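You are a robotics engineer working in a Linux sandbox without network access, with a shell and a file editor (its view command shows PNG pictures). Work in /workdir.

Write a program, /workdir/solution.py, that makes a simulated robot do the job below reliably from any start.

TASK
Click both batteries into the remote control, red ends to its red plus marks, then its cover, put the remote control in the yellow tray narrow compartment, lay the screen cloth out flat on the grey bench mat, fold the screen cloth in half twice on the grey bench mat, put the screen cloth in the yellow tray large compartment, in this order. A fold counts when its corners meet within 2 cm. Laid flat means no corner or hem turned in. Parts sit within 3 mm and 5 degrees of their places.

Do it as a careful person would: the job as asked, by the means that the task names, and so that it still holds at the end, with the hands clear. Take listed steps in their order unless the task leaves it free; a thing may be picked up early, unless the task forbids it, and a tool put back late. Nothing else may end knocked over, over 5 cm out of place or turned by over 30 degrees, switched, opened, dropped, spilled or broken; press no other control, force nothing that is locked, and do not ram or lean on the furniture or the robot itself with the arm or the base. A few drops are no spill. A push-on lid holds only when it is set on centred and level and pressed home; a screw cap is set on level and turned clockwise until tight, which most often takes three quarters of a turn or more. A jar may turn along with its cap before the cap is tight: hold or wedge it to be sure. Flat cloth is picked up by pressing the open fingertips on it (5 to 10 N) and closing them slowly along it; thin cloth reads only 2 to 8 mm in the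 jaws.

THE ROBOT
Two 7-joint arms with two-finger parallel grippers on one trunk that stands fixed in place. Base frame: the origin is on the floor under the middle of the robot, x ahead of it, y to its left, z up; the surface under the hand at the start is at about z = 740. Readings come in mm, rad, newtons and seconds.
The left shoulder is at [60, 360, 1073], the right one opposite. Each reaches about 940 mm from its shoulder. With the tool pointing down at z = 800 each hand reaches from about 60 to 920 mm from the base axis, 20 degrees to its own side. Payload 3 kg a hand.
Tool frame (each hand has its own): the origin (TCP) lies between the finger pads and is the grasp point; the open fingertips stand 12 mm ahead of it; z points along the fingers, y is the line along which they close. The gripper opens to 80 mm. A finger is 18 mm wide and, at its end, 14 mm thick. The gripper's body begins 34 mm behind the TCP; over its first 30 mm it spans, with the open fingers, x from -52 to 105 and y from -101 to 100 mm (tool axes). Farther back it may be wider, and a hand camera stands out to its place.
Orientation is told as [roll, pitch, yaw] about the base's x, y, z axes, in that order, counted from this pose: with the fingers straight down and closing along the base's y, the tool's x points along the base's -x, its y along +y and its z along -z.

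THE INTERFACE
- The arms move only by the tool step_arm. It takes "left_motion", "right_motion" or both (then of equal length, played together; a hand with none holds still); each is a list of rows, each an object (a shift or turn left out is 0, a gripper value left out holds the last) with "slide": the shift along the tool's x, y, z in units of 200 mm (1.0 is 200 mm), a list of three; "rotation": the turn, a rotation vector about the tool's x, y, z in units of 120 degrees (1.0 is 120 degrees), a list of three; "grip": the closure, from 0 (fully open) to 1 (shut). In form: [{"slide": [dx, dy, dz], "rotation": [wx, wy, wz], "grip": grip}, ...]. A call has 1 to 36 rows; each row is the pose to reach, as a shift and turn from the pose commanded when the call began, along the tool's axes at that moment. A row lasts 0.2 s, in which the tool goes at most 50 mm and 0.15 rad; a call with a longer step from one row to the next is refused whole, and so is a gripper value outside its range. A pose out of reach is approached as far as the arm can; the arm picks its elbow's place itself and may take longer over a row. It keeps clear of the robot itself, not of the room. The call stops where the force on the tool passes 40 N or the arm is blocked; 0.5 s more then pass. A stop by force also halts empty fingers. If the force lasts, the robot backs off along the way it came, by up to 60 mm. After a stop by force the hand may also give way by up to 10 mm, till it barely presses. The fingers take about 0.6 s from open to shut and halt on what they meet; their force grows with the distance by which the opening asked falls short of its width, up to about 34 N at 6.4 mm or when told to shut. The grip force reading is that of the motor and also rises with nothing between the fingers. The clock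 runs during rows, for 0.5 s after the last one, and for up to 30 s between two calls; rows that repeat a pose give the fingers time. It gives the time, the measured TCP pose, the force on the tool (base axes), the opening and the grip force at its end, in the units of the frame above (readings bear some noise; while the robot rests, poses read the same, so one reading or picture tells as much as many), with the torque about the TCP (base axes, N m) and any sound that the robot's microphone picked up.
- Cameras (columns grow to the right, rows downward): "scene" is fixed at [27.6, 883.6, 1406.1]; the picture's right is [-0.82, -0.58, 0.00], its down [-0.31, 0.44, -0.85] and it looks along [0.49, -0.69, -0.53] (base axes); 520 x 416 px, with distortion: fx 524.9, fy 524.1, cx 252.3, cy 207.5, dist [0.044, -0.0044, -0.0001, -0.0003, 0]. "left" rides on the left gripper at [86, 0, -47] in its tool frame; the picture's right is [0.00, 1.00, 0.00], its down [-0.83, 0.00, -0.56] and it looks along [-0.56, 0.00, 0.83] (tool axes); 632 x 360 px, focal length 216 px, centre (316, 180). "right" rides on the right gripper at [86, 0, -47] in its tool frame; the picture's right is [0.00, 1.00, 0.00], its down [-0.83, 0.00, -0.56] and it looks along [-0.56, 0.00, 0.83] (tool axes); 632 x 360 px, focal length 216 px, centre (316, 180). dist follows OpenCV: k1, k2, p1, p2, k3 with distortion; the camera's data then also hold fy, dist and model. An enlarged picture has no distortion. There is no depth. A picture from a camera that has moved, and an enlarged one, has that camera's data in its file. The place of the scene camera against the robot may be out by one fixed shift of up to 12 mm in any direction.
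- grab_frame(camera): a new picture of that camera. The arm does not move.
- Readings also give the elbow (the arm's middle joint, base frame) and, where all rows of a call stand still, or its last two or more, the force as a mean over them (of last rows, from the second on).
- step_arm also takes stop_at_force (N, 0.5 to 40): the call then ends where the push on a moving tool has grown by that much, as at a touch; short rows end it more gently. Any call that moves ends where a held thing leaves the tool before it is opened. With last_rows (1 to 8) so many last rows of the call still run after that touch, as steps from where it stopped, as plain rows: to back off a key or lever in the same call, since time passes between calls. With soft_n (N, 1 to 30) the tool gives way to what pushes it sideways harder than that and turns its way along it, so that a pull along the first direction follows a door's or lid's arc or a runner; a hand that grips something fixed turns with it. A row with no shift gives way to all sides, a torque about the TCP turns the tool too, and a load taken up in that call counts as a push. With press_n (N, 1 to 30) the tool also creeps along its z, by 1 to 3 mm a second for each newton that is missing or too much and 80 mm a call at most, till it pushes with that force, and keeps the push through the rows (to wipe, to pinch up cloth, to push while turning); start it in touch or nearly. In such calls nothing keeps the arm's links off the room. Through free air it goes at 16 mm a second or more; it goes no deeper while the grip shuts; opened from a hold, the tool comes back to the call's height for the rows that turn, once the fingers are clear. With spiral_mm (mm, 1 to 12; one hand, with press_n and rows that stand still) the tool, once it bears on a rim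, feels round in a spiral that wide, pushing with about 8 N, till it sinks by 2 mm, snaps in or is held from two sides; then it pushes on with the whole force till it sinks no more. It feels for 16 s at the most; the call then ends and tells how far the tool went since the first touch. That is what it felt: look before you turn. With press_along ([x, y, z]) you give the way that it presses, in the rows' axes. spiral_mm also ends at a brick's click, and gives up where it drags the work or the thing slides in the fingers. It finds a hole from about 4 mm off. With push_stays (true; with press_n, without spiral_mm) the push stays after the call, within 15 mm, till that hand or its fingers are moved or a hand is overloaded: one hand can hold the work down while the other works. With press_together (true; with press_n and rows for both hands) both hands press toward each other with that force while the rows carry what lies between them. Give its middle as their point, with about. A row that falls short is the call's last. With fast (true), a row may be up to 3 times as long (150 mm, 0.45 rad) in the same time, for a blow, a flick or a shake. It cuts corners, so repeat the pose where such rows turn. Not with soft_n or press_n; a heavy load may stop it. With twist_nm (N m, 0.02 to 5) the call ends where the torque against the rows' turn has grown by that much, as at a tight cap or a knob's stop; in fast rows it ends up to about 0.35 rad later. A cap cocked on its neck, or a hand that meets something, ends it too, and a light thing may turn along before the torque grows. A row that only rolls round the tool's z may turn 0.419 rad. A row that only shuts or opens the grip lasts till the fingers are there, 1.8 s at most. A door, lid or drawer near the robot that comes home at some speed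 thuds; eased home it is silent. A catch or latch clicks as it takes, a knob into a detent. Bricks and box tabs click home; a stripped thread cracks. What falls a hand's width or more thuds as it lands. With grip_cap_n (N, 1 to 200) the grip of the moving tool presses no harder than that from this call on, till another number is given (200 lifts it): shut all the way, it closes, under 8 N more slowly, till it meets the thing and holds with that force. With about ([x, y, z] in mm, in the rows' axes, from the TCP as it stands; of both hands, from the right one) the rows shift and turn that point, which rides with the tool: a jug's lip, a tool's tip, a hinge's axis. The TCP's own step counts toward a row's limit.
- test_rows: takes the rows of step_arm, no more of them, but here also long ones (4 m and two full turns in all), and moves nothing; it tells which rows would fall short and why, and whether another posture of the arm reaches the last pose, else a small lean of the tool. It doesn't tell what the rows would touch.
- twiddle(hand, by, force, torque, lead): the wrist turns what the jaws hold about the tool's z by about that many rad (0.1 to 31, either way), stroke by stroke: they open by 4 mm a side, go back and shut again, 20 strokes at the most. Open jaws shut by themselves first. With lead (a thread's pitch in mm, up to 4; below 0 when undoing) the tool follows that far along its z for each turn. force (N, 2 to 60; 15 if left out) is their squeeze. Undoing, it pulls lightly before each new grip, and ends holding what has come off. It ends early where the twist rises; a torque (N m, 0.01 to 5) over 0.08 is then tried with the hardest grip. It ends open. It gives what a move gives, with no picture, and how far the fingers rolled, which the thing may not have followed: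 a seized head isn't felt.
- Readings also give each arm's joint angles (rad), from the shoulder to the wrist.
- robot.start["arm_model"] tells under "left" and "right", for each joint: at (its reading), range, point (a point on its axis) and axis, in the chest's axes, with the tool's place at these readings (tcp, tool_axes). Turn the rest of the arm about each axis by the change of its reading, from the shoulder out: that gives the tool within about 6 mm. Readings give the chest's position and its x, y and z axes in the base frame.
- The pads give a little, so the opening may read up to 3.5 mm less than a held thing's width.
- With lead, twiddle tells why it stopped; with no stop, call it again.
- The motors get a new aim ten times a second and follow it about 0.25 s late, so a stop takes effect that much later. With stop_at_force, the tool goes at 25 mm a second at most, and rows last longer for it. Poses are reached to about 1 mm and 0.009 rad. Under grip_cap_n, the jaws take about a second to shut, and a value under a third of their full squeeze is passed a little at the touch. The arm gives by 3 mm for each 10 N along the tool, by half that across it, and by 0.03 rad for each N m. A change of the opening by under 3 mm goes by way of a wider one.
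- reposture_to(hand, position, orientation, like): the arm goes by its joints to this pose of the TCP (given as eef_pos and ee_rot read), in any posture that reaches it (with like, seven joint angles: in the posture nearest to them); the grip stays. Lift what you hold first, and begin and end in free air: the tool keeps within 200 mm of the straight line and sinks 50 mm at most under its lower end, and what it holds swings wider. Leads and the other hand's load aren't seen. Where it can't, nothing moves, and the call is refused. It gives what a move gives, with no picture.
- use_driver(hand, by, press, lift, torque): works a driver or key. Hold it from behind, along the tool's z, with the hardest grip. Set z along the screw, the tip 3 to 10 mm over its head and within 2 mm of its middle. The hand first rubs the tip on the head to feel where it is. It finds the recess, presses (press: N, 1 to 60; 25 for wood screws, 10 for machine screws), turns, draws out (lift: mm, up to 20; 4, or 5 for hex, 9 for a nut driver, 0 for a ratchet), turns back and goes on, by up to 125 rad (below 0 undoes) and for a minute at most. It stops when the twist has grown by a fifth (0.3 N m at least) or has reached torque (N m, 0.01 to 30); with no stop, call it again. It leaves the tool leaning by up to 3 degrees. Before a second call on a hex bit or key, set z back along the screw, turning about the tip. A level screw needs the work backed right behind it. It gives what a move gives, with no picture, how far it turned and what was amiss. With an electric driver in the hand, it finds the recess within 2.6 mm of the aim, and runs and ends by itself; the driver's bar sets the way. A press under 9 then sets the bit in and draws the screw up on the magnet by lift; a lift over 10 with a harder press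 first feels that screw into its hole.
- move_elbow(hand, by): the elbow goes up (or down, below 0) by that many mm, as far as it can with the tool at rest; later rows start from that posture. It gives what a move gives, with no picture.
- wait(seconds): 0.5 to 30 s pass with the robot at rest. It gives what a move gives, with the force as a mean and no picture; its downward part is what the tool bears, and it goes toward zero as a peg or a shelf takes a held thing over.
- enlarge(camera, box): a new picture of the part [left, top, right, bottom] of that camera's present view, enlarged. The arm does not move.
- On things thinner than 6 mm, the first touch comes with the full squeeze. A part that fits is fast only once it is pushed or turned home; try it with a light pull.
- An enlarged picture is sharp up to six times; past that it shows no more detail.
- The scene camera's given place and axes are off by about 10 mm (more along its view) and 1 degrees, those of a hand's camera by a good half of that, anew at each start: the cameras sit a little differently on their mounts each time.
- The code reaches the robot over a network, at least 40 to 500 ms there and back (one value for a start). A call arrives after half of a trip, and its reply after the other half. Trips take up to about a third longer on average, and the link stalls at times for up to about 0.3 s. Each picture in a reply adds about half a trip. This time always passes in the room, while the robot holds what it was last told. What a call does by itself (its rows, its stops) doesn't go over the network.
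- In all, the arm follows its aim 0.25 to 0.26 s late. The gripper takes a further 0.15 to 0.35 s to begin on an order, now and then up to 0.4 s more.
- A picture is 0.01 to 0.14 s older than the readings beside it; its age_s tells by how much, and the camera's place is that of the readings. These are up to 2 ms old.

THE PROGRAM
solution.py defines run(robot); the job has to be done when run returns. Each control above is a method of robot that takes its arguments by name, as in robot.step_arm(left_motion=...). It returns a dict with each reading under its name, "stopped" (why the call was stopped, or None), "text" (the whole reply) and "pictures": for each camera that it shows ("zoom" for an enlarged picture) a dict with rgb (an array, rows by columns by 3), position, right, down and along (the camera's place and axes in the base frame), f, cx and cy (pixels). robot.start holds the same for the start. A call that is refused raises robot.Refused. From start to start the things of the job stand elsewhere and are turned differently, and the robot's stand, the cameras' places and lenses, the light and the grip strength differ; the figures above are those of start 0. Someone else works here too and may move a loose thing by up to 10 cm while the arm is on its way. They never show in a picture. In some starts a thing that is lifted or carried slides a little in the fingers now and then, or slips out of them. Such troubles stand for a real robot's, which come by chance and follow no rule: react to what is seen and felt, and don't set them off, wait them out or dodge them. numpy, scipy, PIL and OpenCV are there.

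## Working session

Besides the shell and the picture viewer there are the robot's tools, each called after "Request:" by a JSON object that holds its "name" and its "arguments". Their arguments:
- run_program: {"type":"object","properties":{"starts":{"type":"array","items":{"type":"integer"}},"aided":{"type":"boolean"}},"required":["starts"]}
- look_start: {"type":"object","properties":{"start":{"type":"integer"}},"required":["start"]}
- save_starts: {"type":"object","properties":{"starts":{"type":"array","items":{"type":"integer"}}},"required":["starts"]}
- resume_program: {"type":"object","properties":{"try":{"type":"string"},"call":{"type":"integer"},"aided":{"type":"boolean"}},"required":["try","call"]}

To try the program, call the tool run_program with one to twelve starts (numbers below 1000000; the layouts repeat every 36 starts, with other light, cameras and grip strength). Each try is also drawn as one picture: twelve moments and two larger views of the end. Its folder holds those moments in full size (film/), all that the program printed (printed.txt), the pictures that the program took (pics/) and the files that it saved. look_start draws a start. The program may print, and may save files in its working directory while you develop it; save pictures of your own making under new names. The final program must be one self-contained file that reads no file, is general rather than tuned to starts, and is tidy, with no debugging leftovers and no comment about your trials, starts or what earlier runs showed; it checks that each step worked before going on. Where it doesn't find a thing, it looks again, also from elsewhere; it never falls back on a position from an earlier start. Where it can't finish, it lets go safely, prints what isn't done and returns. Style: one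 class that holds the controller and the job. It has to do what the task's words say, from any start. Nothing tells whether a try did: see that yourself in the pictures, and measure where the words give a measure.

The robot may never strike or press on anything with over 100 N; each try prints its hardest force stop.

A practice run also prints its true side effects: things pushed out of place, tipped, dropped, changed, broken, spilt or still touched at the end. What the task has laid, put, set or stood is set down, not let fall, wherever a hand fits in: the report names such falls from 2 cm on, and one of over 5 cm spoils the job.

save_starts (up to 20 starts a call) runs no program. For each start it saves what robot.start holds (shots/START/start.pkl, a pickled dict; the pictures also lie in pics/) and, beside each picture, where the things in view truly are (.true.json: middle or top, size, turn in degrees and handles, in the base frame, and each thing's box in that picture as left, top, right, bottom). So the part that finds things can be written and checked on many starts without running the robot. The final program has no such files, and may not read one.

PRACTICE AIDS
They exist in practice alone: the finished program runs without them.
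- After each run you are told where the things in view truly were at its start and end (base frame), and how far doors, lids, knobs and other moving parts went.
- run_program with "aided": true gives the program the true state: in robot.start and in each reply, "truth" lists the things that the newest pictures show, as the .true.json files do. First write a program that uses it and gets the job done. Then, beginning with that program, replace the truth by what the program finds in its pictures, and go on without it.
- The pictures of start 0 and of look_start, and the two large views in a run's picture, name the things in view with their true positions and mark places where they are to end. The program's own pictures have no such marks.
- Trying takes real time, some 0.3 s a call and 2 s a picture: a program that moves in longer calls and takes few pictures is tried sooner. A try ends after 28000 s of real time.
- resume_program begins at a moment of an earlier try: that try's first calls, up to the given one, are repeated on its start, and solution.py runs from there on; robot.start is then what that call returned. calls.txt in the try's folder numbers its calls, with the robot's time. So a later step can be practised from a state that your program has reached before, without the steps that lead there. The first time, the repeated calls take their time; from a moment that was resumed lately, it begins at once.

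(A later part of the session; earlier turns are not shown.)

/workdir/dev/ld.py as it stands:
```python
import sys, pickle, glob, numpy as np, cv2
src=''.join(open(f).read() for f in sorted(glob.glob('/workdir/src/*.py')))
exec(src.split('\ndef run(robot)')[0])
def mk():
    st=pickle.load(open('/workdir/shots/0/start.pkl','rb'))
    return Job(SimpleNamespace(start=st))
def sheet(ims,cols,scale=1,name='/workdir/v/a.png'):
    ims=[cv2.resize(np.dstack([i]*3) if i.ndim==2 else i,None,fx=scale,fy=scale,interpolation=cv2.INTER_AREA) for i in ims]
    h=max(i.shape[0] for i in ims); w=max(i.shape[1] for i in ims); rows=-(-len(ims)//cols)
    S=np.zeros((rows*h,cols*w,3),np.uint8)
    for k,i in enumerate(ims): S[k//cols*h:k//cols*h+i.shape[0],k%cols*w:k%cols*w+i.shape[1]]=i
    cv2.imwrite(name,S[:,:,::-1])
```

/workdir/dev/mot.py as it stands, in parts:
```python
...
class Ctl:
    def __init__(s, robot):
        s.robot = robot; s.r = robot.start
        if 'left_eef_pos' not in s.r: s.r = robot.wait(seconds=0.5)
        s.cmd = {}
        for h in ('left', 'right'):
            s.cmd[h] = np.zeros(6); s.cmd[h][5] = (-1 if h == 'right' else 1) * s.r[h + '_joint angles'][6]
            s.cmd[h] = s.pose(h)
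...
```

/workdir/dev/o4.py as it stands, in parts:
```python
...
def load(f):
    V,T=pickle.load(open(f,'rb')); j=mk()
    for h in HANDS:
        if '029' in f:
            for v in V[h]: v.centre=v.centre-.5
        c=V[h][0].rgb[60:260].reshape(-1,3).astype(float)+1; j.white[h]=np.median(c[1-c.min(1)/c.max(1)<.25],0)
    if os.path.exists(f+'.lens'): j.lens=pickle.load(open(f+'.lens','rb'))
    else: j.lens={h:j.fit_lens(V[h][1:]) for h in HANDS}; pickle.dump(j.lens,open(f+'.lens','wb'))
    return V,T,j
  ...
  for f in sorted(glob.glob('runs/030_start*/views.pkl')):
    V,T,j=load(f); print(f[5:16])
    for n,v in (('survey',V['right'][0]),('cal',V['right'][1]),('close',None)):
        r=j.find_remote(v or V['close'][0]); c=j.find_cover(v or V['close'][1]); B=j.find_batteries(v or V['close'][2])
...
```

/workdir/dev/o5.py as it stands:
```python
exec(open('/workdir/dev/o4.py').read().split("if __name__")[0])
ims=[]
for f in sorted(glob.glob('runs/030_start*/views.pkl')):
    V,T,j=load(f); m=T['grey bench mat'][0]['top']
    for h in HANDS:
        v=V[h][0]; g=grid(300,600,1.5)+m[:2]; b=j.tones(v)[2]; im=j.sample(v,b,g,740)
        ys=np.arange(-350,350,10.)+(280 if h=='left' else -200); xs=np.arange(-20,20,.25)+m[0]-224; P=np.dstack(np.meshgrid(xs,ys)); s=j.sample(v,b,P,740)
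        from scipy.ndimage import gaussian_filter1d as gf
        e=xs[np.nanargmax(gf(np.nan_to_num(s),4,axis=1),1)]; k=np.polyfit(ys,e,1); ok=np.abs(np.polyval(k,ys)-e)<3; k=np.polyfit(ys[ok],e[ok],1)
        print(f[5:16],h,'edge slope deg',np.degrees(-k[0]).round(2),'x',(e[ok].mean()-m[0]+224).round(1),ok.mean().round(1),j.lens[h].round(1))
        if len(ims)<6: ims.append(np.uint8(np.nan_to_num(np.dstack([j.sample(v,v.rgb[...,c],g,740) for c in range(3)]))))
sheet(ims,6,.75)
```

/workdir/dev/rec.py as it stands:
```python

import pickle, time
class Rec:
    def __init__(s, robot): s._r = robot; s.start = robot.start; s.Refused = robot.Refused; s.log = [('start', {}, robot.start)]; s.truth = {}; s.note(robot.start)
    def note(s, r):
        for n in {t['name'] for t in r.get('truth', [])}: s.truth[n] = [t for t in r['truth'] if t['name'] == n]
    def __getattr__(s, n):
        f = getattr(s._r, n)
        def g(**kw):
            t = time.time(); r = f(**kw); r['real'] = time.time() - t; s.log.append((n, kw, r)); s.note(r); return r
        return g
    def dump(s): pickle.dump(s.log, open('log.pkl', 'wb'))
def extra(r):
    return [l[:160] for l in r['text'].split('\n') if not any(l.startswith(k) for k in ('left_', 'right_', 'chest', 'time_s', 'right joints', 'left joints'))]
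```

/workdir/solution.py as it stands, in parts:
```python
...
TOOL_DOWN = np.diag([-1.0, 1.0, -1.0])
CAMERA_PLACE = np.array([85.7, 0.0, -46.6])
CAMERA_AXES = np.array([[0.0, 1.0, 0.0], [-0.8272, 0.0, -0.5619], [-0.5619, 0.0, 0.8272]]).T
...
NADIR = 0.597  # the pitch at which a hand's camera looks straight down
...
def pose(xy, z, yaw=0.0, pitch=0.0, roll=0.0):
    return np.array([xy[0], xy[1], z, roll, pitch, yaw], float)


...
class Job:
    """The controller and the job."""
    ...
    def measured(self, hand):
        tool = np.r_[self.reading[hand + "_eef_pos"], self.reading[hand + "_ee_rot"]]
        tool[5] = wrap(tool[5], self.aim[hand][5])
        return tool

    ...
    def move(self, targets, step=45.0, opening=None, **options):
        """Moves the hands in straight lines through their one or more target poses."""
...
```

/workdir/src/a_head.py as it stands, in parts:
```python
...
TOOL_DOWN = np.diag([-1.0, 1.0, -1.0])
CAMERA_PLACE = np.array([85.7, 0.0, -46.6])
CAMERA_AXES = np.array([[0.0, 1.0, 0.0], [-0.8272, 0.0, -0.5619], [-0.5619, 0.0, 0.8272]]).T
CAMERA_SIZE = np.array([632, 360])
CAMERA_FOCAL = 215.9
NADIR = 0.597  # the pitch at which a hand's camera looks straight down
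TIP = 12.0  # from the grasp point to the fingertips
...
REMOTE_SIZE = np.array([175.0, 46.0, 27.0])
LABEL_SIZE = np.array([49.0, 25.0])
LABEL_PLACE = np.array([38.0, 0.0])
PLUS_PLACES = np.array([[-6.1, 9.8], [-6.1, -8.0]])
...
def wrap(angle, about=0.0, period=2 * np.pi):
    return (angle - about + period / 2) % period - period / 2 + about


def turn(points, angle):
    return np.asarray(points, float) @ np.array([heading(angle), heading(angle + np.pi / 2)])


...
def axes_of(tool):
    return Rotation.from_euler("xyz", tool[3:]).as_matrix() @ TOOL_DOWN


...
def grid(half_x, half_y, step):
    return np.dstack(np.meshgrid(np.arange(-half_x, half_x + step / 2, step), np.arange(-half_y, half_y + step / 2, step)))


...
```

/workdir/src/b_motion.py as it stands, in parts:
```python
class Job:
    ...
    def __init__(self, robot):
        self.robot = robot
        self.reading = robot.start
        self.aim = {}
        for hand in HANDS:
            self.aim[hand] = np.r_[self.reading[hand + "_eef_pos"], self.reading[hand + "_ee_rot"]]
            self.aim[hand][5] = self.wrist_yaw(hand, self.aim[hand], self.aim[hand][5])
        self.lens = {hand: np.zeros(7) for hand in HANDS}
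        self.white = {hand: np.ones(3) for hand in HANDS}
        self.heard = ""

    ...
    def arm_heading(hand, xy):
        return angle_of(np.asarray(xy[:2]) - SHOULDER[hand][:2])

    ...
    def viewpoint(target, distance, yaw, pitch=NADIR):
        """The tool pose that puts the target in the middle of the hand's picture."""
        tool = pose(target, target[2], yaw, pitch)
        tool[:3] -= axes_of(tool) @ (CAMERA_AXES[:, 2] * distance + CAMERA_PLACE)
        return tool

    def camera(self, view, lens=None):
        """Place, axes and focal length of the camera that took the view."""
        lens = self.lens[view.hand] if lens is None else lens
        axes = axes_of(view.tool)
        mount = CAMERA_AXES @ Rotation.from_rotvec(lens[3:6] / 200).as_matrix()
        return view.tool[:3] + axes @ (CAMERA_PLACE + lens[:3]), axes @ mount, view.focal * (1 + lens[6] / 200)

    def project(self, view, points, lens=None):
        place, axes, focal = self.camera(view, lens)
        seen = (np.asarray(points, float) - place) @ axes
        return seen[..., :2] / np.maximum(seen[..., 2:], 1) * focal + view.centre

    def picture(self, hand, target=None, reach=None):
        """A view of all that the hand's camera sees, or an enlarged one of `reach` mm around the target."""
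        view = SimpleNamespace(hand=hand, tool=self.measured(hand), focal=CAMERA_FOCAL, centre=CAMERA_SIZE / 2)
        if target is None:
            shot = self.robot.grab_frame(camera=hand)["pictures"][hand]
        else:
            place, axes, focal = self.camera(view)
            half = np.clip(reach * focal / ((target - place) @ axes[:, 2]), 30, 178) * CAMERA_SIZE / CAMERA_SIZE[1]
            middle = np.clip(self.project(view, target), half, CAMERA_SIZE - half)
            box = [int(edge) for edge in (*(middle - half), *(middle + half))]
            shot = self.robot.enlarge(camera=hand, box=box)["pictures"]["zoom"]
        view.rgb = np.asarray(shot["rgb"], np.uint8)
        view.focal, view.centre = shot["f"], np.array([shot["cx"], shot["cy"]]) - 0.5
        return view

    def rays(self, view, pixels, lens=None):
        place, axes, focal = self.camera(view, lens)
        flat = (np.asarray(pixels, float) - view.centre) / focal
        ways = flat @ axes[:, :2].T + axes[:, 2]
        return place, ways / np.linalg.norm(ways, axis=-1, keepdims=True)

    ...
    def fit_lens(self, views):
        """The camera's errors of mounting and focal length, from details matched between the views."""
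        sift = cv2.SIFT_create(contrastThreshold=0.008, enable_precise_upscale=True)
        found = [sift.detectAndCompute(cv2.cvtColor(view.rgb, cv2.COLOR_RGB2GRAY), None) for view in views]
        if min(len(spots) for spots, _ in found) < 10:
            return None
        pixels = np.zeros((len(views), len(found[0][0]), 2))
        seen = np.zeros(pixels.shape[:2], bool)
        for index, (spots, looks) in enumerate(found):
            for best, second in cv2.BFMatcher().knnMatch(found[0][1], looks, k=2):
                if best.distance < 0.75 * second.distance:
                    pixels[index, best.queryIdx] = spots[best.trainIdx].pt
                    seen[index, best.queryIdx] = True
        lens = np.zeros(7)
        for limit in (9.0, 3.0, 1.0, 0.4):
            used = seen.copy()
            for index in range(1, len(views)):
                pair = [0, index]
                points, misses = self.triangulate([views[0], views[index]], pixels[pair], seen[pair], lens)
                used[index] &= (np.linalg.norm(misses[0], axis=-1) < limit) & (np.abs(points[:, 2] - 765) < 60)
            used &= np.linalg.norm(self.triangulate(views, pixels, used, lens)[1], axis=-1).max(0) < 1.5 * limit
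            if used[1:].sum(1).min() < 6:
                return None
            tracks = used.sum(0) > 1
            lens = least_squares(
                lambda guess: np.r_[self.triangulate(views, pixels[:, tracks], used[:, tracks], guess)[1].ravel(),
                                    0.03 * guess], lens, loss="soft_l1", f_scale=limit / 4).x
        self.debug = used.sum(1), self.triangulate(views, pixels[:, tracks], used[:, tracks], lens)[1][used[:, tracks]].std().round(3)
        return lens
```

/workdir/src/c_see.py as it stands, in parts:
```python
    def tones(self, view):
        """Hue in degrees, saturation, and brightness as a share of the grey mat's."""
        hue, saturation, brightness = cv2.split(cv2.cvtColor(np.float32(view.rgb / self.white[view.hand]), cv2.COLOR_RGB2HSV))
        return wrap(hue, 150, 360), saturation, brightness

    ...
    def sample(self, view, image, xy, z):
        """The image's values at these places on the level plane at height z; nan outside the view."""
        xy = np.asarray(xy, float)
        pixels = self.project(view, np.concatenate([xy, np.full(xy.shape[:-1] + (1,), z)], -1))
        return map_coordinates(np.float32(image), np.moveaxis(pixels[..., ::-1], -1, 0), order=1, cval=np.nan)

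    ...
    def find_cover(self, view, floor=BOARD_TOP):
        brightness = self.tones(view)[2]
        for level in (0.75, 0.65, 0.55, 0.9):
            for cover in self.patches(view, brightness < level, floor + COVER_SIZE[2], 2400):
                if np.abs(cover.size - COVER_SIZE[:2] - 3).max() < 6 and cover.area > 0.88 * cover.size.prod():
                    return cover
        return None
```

View /workdir/v/a.png

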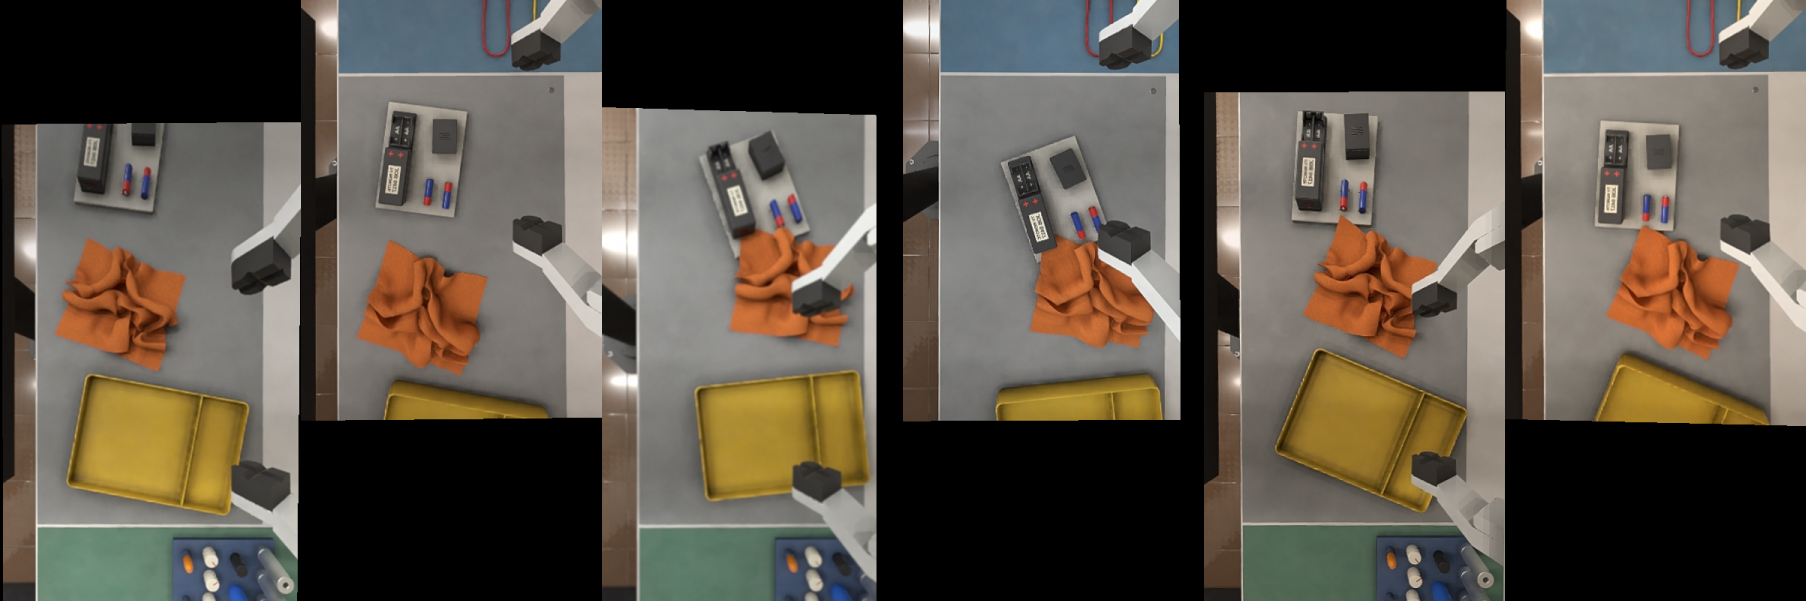

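```bash
cd /workdir && cat > dev/o6.py <<'E'
exec(open('/workdir/dev/o4.py').read().split("if __name__")[0])
import json
for s in (3,6):
    f=f'runs/030_start{s}/views.pkl'; V,T,j=load(f)
    J=[json.load(open(x)) for x in sorted(glob.glob(f'runs/030_start{s}/pics/*zoom.json'))]
    for v,p in zip(V['left'][1:]+V['right'][1:]+V['close'],J):
        A=axes_of(v.tool); C=np.array([p['right'],p['down'],p['along']]).T
        print(v.hand[0],(A.T@(p['position']-v.tool[:3])).round(2),(Rotation.from_matrix(CAMERA_AXES.T@A.T@C).as_rotvec()*1000).round(1),p['f'],p['cx'],p['cy'],p['age_s'],v.rgb.shape)
E
python3 dev/o6.py; sed -n 1,12p runs/030_start3/calls.txt | cut -c1-250
```

```text
l [ 85.74  -1.37 -47.5 ] [-2.5 -2.  -1. ] 491.9 319.4 180.0 0.049 (360, 632, 3)
l [ 85.39   0.1  -47.4 ] [ 1.2 -1.1 -5.6] 379.1 431.0 179.1 0.039 (360, 632, 3)
l [ 85.66  -0.45 -47.42] [-1.7 -1.8 -2.7] 359.8 316.0 180.0 0.039 (360, 632, 3)
l [ 85.39  -0.52 -47.88] [-2.4  0.4 -0.5] 379.1 202.7 180.9 0.039 (360, 632, 3)
l [ 8.588e+01 -1.000e-02 -4.722e+01] [-1.2 -0.4  3.3] 358.1 314.3 293.6 0.029 (360, 632, 3)
r [ 84.48   0.74 -46.65] [0.7 0.8 0.7] 494.3 316.0 178.9 0.022 (360, 632, 3)
r [ 85.36   0.26 -46.8 ] [0.2 0.1 2.5] 379.1 428.4 184.4 0.022 (360, 632, 3)
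r [ 85.14   0.38 -46.96] [ 0.7 -1.9  0.7] 360.0 316.8 180.8 0.045 (360, 632, 3)
r [ 8.607e+01 -2.000e-02 -4.622e+01] [-2.2 -0.7 -0.6] 380.0 204.2 181.8 0.036 (360, 632, 3)
r [ 85.21   0.98 -46.88] [-0.4  0.   1.8] 363.8 316.8 293.8 0.045 (360, 632, 3)
r [ 85.88   0.17 -47.06] [ 0.8 -1.5 -1.3] 394.5 316.9 180.9 0.034 (360, 632, 3)
r [ 85.69   0.9  -46.61] [-1.   0.  -0.7] 664.2 314.5 181.5 0.046 (360, 632, 3)
r [ 85.26   0.34 -47.24] [ 1.3 -0.2  1.6] 593.2 318.7 178.6 0.035 (360, 632, 3)
l [ 8.578e+01  6.000e-02 -4.782e+01] [-3.   0.6 -3.2] 490.8 316.0 180.0 0.027 (360, 632, 3)
l [ 8.543e+01 -7.000e-02 -4.801e+01] [-3.2  1.8  3.4] 381.0 432.5 180.0 0.022 (360, 632, 3)
l [ 85.69   0.88 -47.63] [-0.5  1.9 -2.2] 359.8 316.8 181.7 0.048 (360, 632, 3)
l [ 85.95   0.83 -47.65] [-0.8  0.9 -4.5] 379.0 203.6 179.1 0.036 (360, 632, 3)
l [ 86.15   1.04 -47.72] [-5.   2.6  1.5] 359.0 314.3 294.8 0.048 (360, 632, 3)
r [ 85.12  -0.09 -46.36] [-3.6  2.4  1. ] 488.8 316.0 181.1 0.023 (360, 632, 3)
r [ 85.71  -0.16 -46.48] [-4.2  0.5  3.9] 381.0 428.9 181.8 0.048 (360, 632, 3)
r [ 86.05  -0.65 -46.6 ] [ 0.4 -0.2 -0.6] 360.9 317.7 182.5 0.027 (360, 632, 3)
r [ 85.19  -0.57 -46.88] [-0.8  2.6 -3.8] 379.0 201.9 179.1 0.039 (360, 632, 3)
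r [ 85.7   -0.24 -46.85] [-4.8  1.6  2.4] 360.0 316.8 294.2 0.027 (360, 632, 3)
r [ 85.01  -0.62 -47.03] [ 1.4  1.3 -0.6] 396.5 318.8 181.8 0.048 (360, 632, 3)
r [ 85.27  -0.77 -46.09] [-1.6  0.7  0.7] 662.3 316.0 181.5 0.043 (360, 632, 3)
r [ 85.53  -0.9  -47.55] [-3.9  3.5 -0.4] 593.2 310.5 178.6 0.041 (360, 632, 3)
1 1.6 s step_arm
2 1.9 s grab_frame
3 2.2 s grab_frame
4 4.2 s step_arm
5 6.1 s step_arm
6 6.3 s enlarge
7 8.5 s step_arm
8 8.7 s enlarge
9 11.6 s step_arm
10 11.8 s enlarge
11 14.6 s step_arm
12 14.8 s enlarge
```

```bash
cd /workdir && cat > dev/o6.py <<'E'
exec(open('/workdir/dev/o4.py').read().split("if __name__")[0])
import json, copy
def tool_of(p,like):
    C=np.array([p['right'],p['down'],p['along']]).T; A=Rotation.from_matrix(C@CAMERA_AXES.T).as_matrix()
    t=np.r_[p['position']-A@CAMERA_PLACE,Rotation.from_matrix(A@TOOL_DOWN).as_euler('xyz')]; t[5]=wrap(t[5],like[5]); return t
for s in (1,3,4,6,8):
    f=f'runs/030_start{s}/views.pkl'; V,T,j=load(f)
    J=[json.load(open(x)) for x in sorted(glob.glob(f'runs/030_start{s}/pics/*zoom.json'))]
    for h,JJ in (('left',J[:5]),('right',J[5:10])):
        vs=V[h][1:]; tg=np.array(T['remote board'][0]['centre']) + [0, 0, 10] if h=='right' else np.array(T['screen cloth'][0]['centre']); az=j.arm_heading(h,tg)
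        cmd=[j.viewpoint(tg + np.r_[turn(sh, az + dy), 0], d, az + dy, p) for dy, p, d, sh in ((0, NADIR, 260, (0, 0)), (.9, NADIR, 200, (0, 60)), (0, .15, 190, (0, 0)), (-.9, NADIR, 200, (0, -60)), (0, NADIR, 190, (60, 0)))]
        a=np.array([v.tool for v in vs]); b=np.array([tool_of(p,v.tool) for v,p in zip(vs,JJ)]); c=np.array(cmd); k=[1,1,1,1e3,1e3,1e3]
        print(s,h,'a-c',((a-c)*k).std(0).round(1),'b-c',((b-c)*k).std(0).round(1),'a-b',((a-b)*k).std(0).round(1))
        for n,t in (('tcp',a),('pic',b),('cmd',c),('avg',(a+b)/2)):
            for v,x in zip(vs,t): v.tool=x
            l=j.fit_lens(vs); print('    ',n,l if l is None else l.round(1),*j.debug)
E
python3 dev/o6.py
```

```text
1 left a-c [0.3 0.2 0.4 3.4 2.1 3. ] b-c [0.3 0.5 0.5 3.  1.8 3.4] a-b [0.4 0.4 0.2 1.2 0.5 1.7]
     tcp [-5.4  4.8 14.3 -2.  -0.9 -0.6 -0.8] [1596  179   67  131  205] 0.134
     pic [-4.6  4.3 14.3 -1.8 -0.2 -1.2 -0.2] [1602  184   72  133  209] 0.094
     cmd [-8.   5.4 16.6 -0.5 -0.7 -0.8 -4.5] [1595  178   61  130  205] 0.146
     avg [-5.   4.5 14.4 -1.9 -0.5 -0.9 -0.5] [1601  183   72  133  209] 0.107
1 right a-c [0.3 0.8 0.2 2.3 3.2 2.6] b-c [0.4 0.5 0.2 1.7 2.5 1.9] a-b [0.2 0.5 0.3 1.  1.1 1.4]
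     tcp [-0.6 -0.6 -2.7  1.4  0.7  0.6 -1.3] [637  81  67  81 101] 0.103
     pic [ 0.3  1.5 -2.8  1.3 -0.6 -0.7 -0.2] [637  82  67  82 101] 0.097
     cmd [ 4.   4.2 -6.1  0.3 -3.7  0.1  2.3] [633  77  63  79 100] 0.136
     avg [-0.1  0.5 -2.8  1.3  0.1 -0.1 -0.6] [637  82  67  81 101] 0.088
3 left a-c [0.4 0.3 0.3 2.1 2.9 4. ] b-c [0.3 0.6 0.3 2.3 2.7 2.5] a-b [0.3 0.7 0.2 1.2 1.3 2.7]
     tcp [-2.3  9.3  4.1 -0.7 -2.7  1.9 -2.3] [1463   96   70  152  202] 0.17
     pic [-1.4  6.7  3.8  0.5  1.  -0.5 -0. ] [1532  159  119  200  249] 0.086
     cmd [-2.6  6.8  3.4  0.8  1.5 -2.  -1.5] [1513  154  100  193  229] 0.157
     avg [-1.8  8.1  4.  -0.2 -0.9  0.5 -1.2] [1523  151  111  195  238] 0.14
3 right a-c [0.5 0.5 0.5 3.  2.3 2.1] b-c [0.3 0.6 0.5 2.5 2.2 1.7] a-b [0.3 0.4 0.3 0.8 1.1 1. ]
     tcp [-1.6 -3.3 -0.7 -3.5  3.6  0.5  5.2] [654  87  71  87 120] 0.14
     pic [-4.3 -1.5 -0.3 -1.5  2.3 -1.8  0.2] [668  97  82 100 132] 0.108
     cmd [-5.6 -2.5 -5.7  1.2  1.9  0.1 -1.5] [665  96  71  96 129] 0.168
     avg [-3.  -2.4 -0.5 -2.5  2.9 -0.7  2.7] [661  91  76  93 125] 0.13
4 left a-c [0.2 0.7 0.5 1.5 1.5 4.9] b-c [0.3 0.5 0.6 2.  1.8 3. ] a-b [0.1 0.3 0.3 1.1 1.1 2.1]
     tcp [ 0.6  3.1 -2.4  0.3 -4.6  1.4 -1.5] [796  67  66  65 108] 0.151
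     pic [ 1.   2.3 -3.3  1.2 -3.3 -0.4  0.1] [799  69  68  69 111] 0.107
     cmd [-0.7  6.3  0.   1.7 -6.8 -1.5 -1.8] [790  62  61  58 104] 0.172
     avg [ 0.8  2.8 -2.8  0.7 -4.   0.5 -0.5] [801  71  69  69 111] 0.124
4 right a-c [0.7 0.7 1.2 3.3 1.2 1.2] b-c [0.7 0.6 1.1 3.3 1.2 1.9] a-b [0.2 0.4 0.2 0.5 0.4 1.1]
     tcp [-3.7  1.7 -6.8  1.2 -0.   1.5  0.2] [836 110  93 108 158] 0.136
     pic [-4.   2.4 -5.4  1.   0.1 -0.7 -0.2] [839 113  97 109 160] 0.089
     cmd [-6.4  2.9 -2.8  0.5  1.4 -3.8 -2.7] [775  62  39  55 115] 0.182
     avg [-3.8  1.9 -6.1  1.1  0.1  0.5  0. ] [839 113  97 109 159] 0.102
6 left a-c [0.5 0.5 0.5 1.3 1.8 2.9] b-c [0.4 0.5 0.4 1.6 2.7 1.2] a-b [0.2 0.5 0.1 0.9 1.7 2.6]
     tcp [ 3.2  3.4 -4.3 -1.7 -3.7  2.2  1.4] [1546  112   69  137  169] 0.164
     pic [ 1.7  1.4 -2.7 -0.8 -1.3  0.7  1. ] [1575  130   93  155  191] 0.106
     cmd [ 1.6  6.7 -1.  -1.5 -5.5 -1.4  3.7] [1540  107   63  133  170] 0.16
     avg [ 2.3  2.4 -3.3 -1.3 -2.5  1.5  1.1] [1568  127   90  149  186] 0.139
6 right a-c [0.4 0.2 0.8 3.5 3.1 3.5] b-c [0.5 0.5 0.9 2.8 2.6 3.6] a-b [0.3 0.4 0.3 1.4 2.  3. ]
     tcp [ 6.4 -1.7 -6.3 -1.3  2.7  1.3  4.1] [837 143 113 146 129] 0.138
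     pic [ 3.2  1.3 -3.6  0.3  0.3 -0.1  0.3] [841 145 121 148 130] 0.107
     cmd [ 7.1 -1.4 -5.5 -1.9  1.1  1.9  7. ] [819 122  97 134 119] 0.138
     avg [ 4.8 -0.3 -4.9 -0.5  1.6  0.6  2.1] [840 144 118 147 131] 0.106
8 left a-c [0.8 0.5 1.1 1.8 2.2 1.8] b-c [0.9 0.3 0.9 2.  2.3 1.6] a-b [0.1 0.4 0.5 0.7 0.8 1.6]
     tcp [-1.9 -1.1 -0.4  0.6 -1.1 -1.1  1.3] [1779  236  141  194  321] 0.128
     pic [-4.1 -2.6  1.5  1.5  0.1 -0.6 -1.2] [1787  240  155  196  329] 0.098
     cmd [-2.4 -5.7  3.4 -0.4  4.1 -1.2 -2. ] [1720  157   90  138  277] 0.166
     avg [-3.  -1.8  0.6  1.  -0.5 -0.9  0. ] [1791  245  155  198  331] 0.105
8 right a-c [0.3 0.9 0.6 2.5 2.5 2.4] b-c [0.3 0.9 0.6 2.9 2.  1. ] a-b [0.2 0.2 0.2 0.6 0.8 2.2]
     tcp [-5.6 -7.3 -0.   1.1 -1.3  1.3  2. ] [506  92  37  64  90] 0.11
     pic [-6.9 -6.1 -1.1  2.3 -1.7 -0.3 -0.9] [505  89  37  64  93] 0.104
     cmd [-6.8 -1.7 -6.1  4.4 -6.3  2.7 -1.5] [462  48  13  17  48] 0.2
     avg [-6.4 -6.7 -0.5  1.7 -1.5  0.5  0.3] [505  89  37  64  92] 0.107
```

```bash
cd /workdir && cat > dev/t4.py <<'E'
def tool_of(p,like):
    C=np.array([p['right'],p['down'],p['along']]).T; A=Rotation.from_matrix(C@CAMERA_AXES.T).as_matrix()
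    t=np.r_[p['position']-A@CAMERA_PLACE,Rotation.from_matrix(A@TOOL_DOWN).as_euler('xyz')]; t[5]=wrap(t[5],like[5]); return t
def run(robot):
    robot = Rec(robot); j = Job(robot); h = 'right'; k=[1,1,1,1e3,1e3,1e3]
    j.move({'left': pose([430, 430], 1000)})
    for p in (pose([480,-200],900,0.3), pose([520,-150],850,1.3,.5), pose([520,-150],845,1.3,.5), pose([420,-150],880,-.3,0)):
        j.move({h:p}); print('move', ((j.measured(h)-p)*k).round(1), j.reading['right_joint angles'])
        for i in range(2):
            r=robot.grab_frame(camera=h); print('  pic ', ((tool_of(r['pictures'][h],p)-p)*k).round(1))
            j.reading=robot.wait(seconds=.5); print('  wait', ((j.measured(h)-p)*k).round(1), j.reading['right_joint angles'])
        j.move({h:p}); print('  same', ((j.measured(h)-p)*k).round(1))
        r=robot.grab_frame(camera=h); print('  pic ', ((tool_of(r['pictures'][h],p)-p)*k).round(1))
E
cat src/*.py dev/rec.py dev/t4.py > solution.py
```

```text
(no output)
```

Request:
{"name": "run_program", "arguments": {"starts": [3]}}

```text
start 3: the program ran to its end; ended at 29 s after 30 calls; force stops 0; side effects: none; picture: runs/032_start3/film.png
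truly, at the start (base frame, mm): remote control middle [483.0, -230.0, 761.0], turned -173.0 degrees; battery middle [416.0, -173.0, 755.0], turned -173.0 degrees; battery middle [412.0, -137.0, 755.0], turned 7.0 degrees; battery cover middle [523.0, -142.0, 757.0], turned -179.0 degrees; yellow tray narrow compartment top [622.0, 398.0, 744.0], turned -90.0 degrees; screen cloth middle [527.0, 87.0, 753.0], its own corners [[438.0, -42.0, 741.0], [642.0, 8.0, 741.0], [612.0, 203.0, 744.0], [399.0, 156.0, 742.0]], 43% lying open; grey bench mat top [480.0, 111.0, 740.0], turned 0.0 degrees; yellow tray large compartment top [468.0, 398.0, 744.0], turned -90.0 degrees; remote board middle [478.0, -188.0, 745.0], turned 97.0 degrees; red loom middle [570.0, -436.0, 743.0]; yellow loom middle [670.0, -436.0, 743.0]; yellow tray middle [513.0, 398.0, 752.0], turned -90.0 degrees; red plug middle [547.0, -518.0, 745.0], turned -85.0 degrees; red plug middle [593.0, -518.0, 745.0], turned -95.0 degrees; yellow plug middle [647.0, -518.0, 745.0], turned -76.0 degrees; yellow plug middle [693.0, -518.0, 745.0], turned -109.0 degrees
truly, at the end (base frame, mm): remote control middle [483.0, -230.0, 761.0], turned -173.0 degrees; battery middle [416.0, -173.0, 755.0], turned -173.0 degrees; battery middle [412.0, -137.0, 755.0], turned 7.0 degrees; battery cover middle [523.0, -142.0, 757.0], turned -179.0 degrees; yellow tray narrow compartment top [622.0, 398.0, 744.0], turned -90.0 degrees; screen cloth middle [527.0, 87.0, 753.0], its own corners [[438.0, -42.0, 741.0], [642.0, 8.0, 741.0], [612.0, 203.0, 744.0], [399.0, 156.0, 742.0]], 43% lying open; grey bench mat top [480.0, 111.0, 740.0], turned 0.0 degrees; yellow tray large compartment top [468.0, 398.0, 744.0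], turned -90.0 degrees; remote board middle [478.0, -188.0, 745.0], turned 97.0 degrees; yellow tray middle [513.0, 398.0, 752.0], turned -90.0 degrees; pilot bulb middle [550.0, 610.0, 765.0], turned -90.0 degrees; control knob middle [595.0, 610.0, 756.0], turned -40.0 degrees; red loom middle [570.0, -436.0, 743.0]; control knob middle [597.0, 655.0, 756.0], turned -125.0 degrees; fuse cap middle [647.0, 620.0, 761.0], turned -90.0 degrees; cartridge fuse middle [550.0, 700.0, 764.0], turned -90.0 degrees
move [-0.3 -0.2 -0.6  2.  -2.   2. ] [0.195, 0.014, 0.168, 2.567, -0.002, 0.559, 0.063]
  pic  [-0.6  0.3 -0.7  1.5 -0.6  1.3]
  wait [ 0.  -0.4 -0.3  4.   0.   0. ] [0.195, 0.014, 0.168, 2.566, 0.002, 0.56, 0.061]
  pic  [-0.2  0.1 -0.5  2.  -0.4  0.1]
  wait [ 0.  -0.4 -0.3  4.   0.   0. ] [0.195, 0.014, 0.168, 2.566, 0.002, 0.56, 0.061]
  same [ 0.  -0.4 -0.3  4.   0.   0. ]
  pic  [-0.2  0.1 -0.5  1.9 -0.4  0.1]
move [-0.3 -0.6  0.3 -1.  -1.  -5. ] [0.337, 0.421, 0.201, 2.089, -0.482, 1.073, -0.435]
  pic  [-0.3  0.1  0.6 -1.2  1.1 -2.2]
  wait [-0.3 -0.5  0.2 -1.  -1.  -3. ] [0.337, 0.421, 0.201, 2.089, -0.482, 1.073, -0.435]
  pic  [-0.4  0.1  0.5 -1.5  0.5 -3. ]
  wait [-0.3 -0.5  0.2 -1.  -1.  -3. ] [0.337, 0.421, 0.201, 2.089, -0.482, 1.073, -0.435]
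  same [-0.3 -0.5  0.2 -1.  -1.  -3. ]
  pic  [-0.4  0.1  0.5 -1.4  0.5 -3. ]
move [ 0.  -0.4  0.1 -1.  -1.  -3. ] [0.337, 0.433, 0.199, 2.087, -0.487, 1.065, -0.429]
  pic  [ 0.2  0.6  0.1 -1.6  0.1 -2.8]
  wait [ 0.2 -0.3  0.2 -1.  -1.  -3. ] [0.337, 0.433, 0.199, 2.086, -0.487, 1.066, -0.429]
  pic  [ 0.2  0.6  0.1 -1.6  0.1 -2.8]
  wait [ 0.2 -0.3  0.2 -1.  -1.  -3. ] [0.337, 0.433, 0.199, 2.086, -0.487, 1.066, -0.429]
  same [ 0.2 -0.2  0.2 -1.  -1.  -3. ]
  pic  [ 0.1  0.5  0.1 -1.5  0.2 -2.8]
move [0.5 0.1 0.3 0.  3.  0. ] [0.318, -0.01, 0.211, 2.672, 0.009, 0.483, 0.82]
  pic  [ 0.5  0.5  0.3 -1.2  3.5  0.5]
  wait [ 0.5 -0.2  0.2  0.   5.   2. ] [0.318, -0.01, 0.209, 2.672, 0.012, 0.483, 0.817]
  pic  [ 0.5  0.5  0.3 -1.2  3.8  1.1]
  wait [ 0.5 -0.2  0.2  0.   5.   2. ] [0.318, -0.01, 0.209, 2.672, 0.012, 0.483, 0.817]
  same [ 0.5 -0.2  0.2  0.   5.   2. ]
  pic  [ 0.5  0.5  0.3 -1.2  3.8  1.1]
```

```bash
cd /workdir
python3 - <<'E'
s=open('/workdir/src/b_motion.py').read()
s=s.replace("np.zeros(7)","np.zeros(6)").replace("Rotation.from_rotvec(lens[3:6] / 200)","Rotation.from_rotvec(lens[3:] / 200)")
s=s.replace('''        """Place, axes and focal length of the camera that took the view."""''','''        """Place and axes of the camera that took the view."""''')
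s=s.replace("axes @ mount, view.focal * (1 + lens[6] / 200)","axes @ mount")
s=s.replace("place, axes, focal = self.camera","place, axes = self.camera").replace("1) * focal + view.centre","1) * view.focal + view.centre").replace("reach * focal /","reach * view.focal /").replace("view.centre) / focal","view.centre) / view.focal")
s=s.replace('''        view.rgb = np.asarray(shot["rgb"], np.uint8)
''','''        axes = np.array([shot["right"], shot["down"], shot["along"]]).T @ CAMERA_AXES.T
        view.tool = np.r_[shot["position"] - axes @ CAMERA_PLACE, Rotation.from_matrix(axes @ TOOL_DOWN).as_euler("xyz")]
        view.rgb = np.asarray(shot["rgb"], np.uint8)
''')
s=s.replace("errors of mounting and focal length, from","errors of mounting, from")
open('/workdir/src/b_motion.py','w').write(s)
s=open('/workdir/src/a_head.py').read()
s=s.replace("CAMERA_PLACE = np.array([85.7, 0.0, -46.6])","CAMERA_PLACE = np.array([85.6, 0.0, -47.0])").replace("[-0.8272, 0.0, -0.5619], [-0.5619, 0.0, 0.8272]","[-0.8277, 0.0, -0.5612], [-0.5612, 0.0, 0.8277]").replace("NADIR = 0.597","NADIR = 0.596")
s=s.replace("LABEL_SIZE = np.array([49.0, 25.0])","LABEL_SIZE = np.array([50.0, 22.0])").replace("LABEL_PLACE = np.array([38.0, 0.0])","LABEL_PLACE = np.array([40.0, 0.0])")
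open('/workdir/src/a_head.py','w').write(s)
s=open('/workdir/dev/o4.py').read()
s=s.replace("    if os.path.exists(f+'.lens')","""    import json
    d=os.path.dirname(f); J=[json.load(open(x)) for x in sorted(glob.glob(d+'/pics/*.json')) if '000_' not in x]
    for v,p in zip([V['left'][0],V['right'][0]]+V['left'][1:]+V['right'][1:]+V['close'],J):
        A=np.array([p['right'],p['down'],p['along']]).T@CAMERA_AXES.T; v.tool=np.r_[p['position']-A@CAMERA_PLACE,Rotation.from_matrix(A@TOOL_DOWN).as_euler('xyz')]
    if os.path.exists(f+'.lens')""")
s=s.replace("(('survey',V['right'][0]),('cal',V['right'][1]),('close',None))","(('close',None),)").replace("print(f[5:16])","print(f[5:16],end='')")
open('/workdir/dev/o4.py','w').write(s)
E
rm runs/*/*.lens; python3 dev/o4.py | sed 's/array//g; s/np.float64//g'; python3 dev/o5.py
```

```text
030_start1/   close R [-0.6, -0.4, -0.7] (([49.2, 21.5]), (45.5), (0.3)) C [-0.3, -1.6, -0.7] [63.1 46.6] B [([-1.0, 0.5, -0.3], ([49.3, 13.3])), ([-0.3, -0.1, -0.7], ([49.3, 13.3]))]
030_start18   close R [0.8, 1.6, 0.3] (([49.4, 21.6]), (45.6), (0.3)) C [1.4, -0.3, -0.3] [63.8 46.5] B [([-2.2, -2.3, 0.5], ([49.2, 13.3])), ([-0.4, 1.4, 0.3], ([49.2, 13.3]))]
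030_start2/   close R [0.0, 0.9, -0.7] (([49.4, 21.7]), (45.5), (0.3)) C [0.5, -0.9, -0.2] [63.7 47.9] B [([-1.0, -1.1, -0.3], ([49.1, 13.2])), ([-0.7, 0.8, -1.0], ([49.2, 13.2]))]
030_start3/   close R [-0.3, -0.1, -0.3] (([46.6, 21.8]), (44.3), (0.4)) C [-2.6, -1.0, -0.0] [68.6 46.6] B [([-1.3, 0.2, 0.0], ([49.7, 13.4])), ([-0.9, -0.4, -0.1], ([49.8, 13.4]))]
030_start4/   close R [-0.9, -0.2, -0.4] (([48.9, 21.8]), (45.4), (0.4)) C [-2.2, -0.9, 0.5] [66.4 45.9] B [([-1.1, 0.2, -0.1], ([49.6, 13.4])), ([-0.1, 0.2, -0.0], ([49.5, 13.3]))]
030_start5/   close R [0.0, 0.6, -0.7] (([49.3, 21.7]), (45.6), (0.5)) C [0.6, -0.3, -0.7] [65.2 45.6] B [([-0.2, -0.4, -0.4], ([49.7, 13.4])), ([-1.4, -0.2, -0.4], ([49.6, 13.2]))]
030_start6/   close R [-0.6, 0.1, -0.7] (([50.3, 22.5]), (45.9), (0.3)) C [0.6, -2.4, -1.4] [62.7 44.8] B [([-0.1, 0.2, -0.2], ([49.4, 13.2])), ([-0.6, -0.3, -1.1], ([49.5, 13.1]))]
030_start8/   close R [-0.2, 0.1, -0.1] (([49.7, 21.8]), (45.9), (0.4)) C [1.0, 2.1, 0.1] [64.6 49.5] B [([-0.4, -0.1, -0.1], ([49.7, 13.5])), ([-0.7, 0.3, 0.3], ([49.8, 13.3]))]
030_start1/ left edge slope deg 0.18 x -5.3 1.0 [-4.5  4.3 14.2 -1.8 -0.2 -1.2]
030_start1/ right edge slope deg 0.02 x -1.6 0.9 [ 0.3  1.5 -2.9  1.3 -0.5 -0.7]
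030_start18 left edge slope deg 0.02 x -3.1 0.9 [ 3.4 -0.9  0.1  2.  -2.1 -1.9]
030_start18 right edge slope deg 0.5 x -3.1 1.0 [ 0.5  2.4  4.7  1.2  1.1 -2.8]
030_start2/ left edge slope deg 0.11 x -2.8 0.9 [  7.5  -1.4 -12.5   0.5  -1.4   0.7]
030_start2/ right edge slope deg -0.02 x -4.6 0.9 [ 0.5  1.8 -2.  -0.4  1.5 -1.5]
030_start3/ left edge slope deg -0.08 x -4.0 0.9 [-1.4  6.7  3.8  0.5  1.  -0.5]
030_start3/ right edge slope deg 0.03 x -1.9 0.9 [-4.4 -1.5 -0.2 -1.5  2.3 -1.8]
030_start4/ left edge slope deg -0.29 x -3.6 1.0 [ 0.9  2.3 -3.2  1.2 -3.3 -0.4]
030_start4/ right edge slope deg -0.16 x -3.1 1.0 [-3.9  2.4 -5.5  1.   0.1 -0.7]
030_start5/ left edge slope deg -0.07 x -2.9 0.9 [ 2.6 -4.  -9.5  0.7  0.7 -0.2]
030_start5/ right edge slope deg -0.12 x -2.6 1.0 [-6.4  2.2 11.6 -1.  -0.3 -1.3]
030_start6/ left edge slope deg -0.0 x -1.8 0.9 [ 1.2  1.3 -2.2 -0.8 -1.3  0.6]
030_start6/ right edge slope deg -0.1 x -4.0 1.0 [ 3.1  1.3 -3.3  0.2  0.3 -0.1]
030_start8/ left edge slope deg -0.0 x -4.6 1.0 [-3.6 -2.5  0.9  1.5  0.1 -0.6]
030_start8/ right edge slope deg -0.14 x -3.0 1.0 [-6.4 -6.3 -1.7  2.1 -1.6 -0.2]
```

```bash
cd /workdir && cat > dev/o7.py <<'E'
exec(open('/workdir/dev/o4.py').read().split("if __name__")[0])
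ims=[]
for s in (3,4,6,8):
    V,T,j=load(f'runs/030_start{s}/views.pkl'); v=V['close'][1]; c=j.find_cover(v); im=v.rgb.copy(); b=j.tones(v)[2]
    t=T['battery cover'][0]
    for P,col in ((c.outline,(255,0,0)),(t['centre'][:2]+turn(np.array([[1,1],[1,-1],[-1,-1],[-1,1]])*[32.5,23],np.radians(t['yaw'])),(0,255,0))):
        cv2.polylines(im,[np.int32(j.project(v,np.c_[P,np.full(len(P),766)]).round())],True,col,1)
    ims.append(im); print(np.nanmedian(j.sample(v,b,c.centre+grid(15,15,1),766)),v.focal)
sheet(ims,2,1.3)
E
python3 dev/o7.py
```

```text
0.50960463 664.2
0.54198474 658.6
0.68893385 662.3
0.5445488 658.6
```

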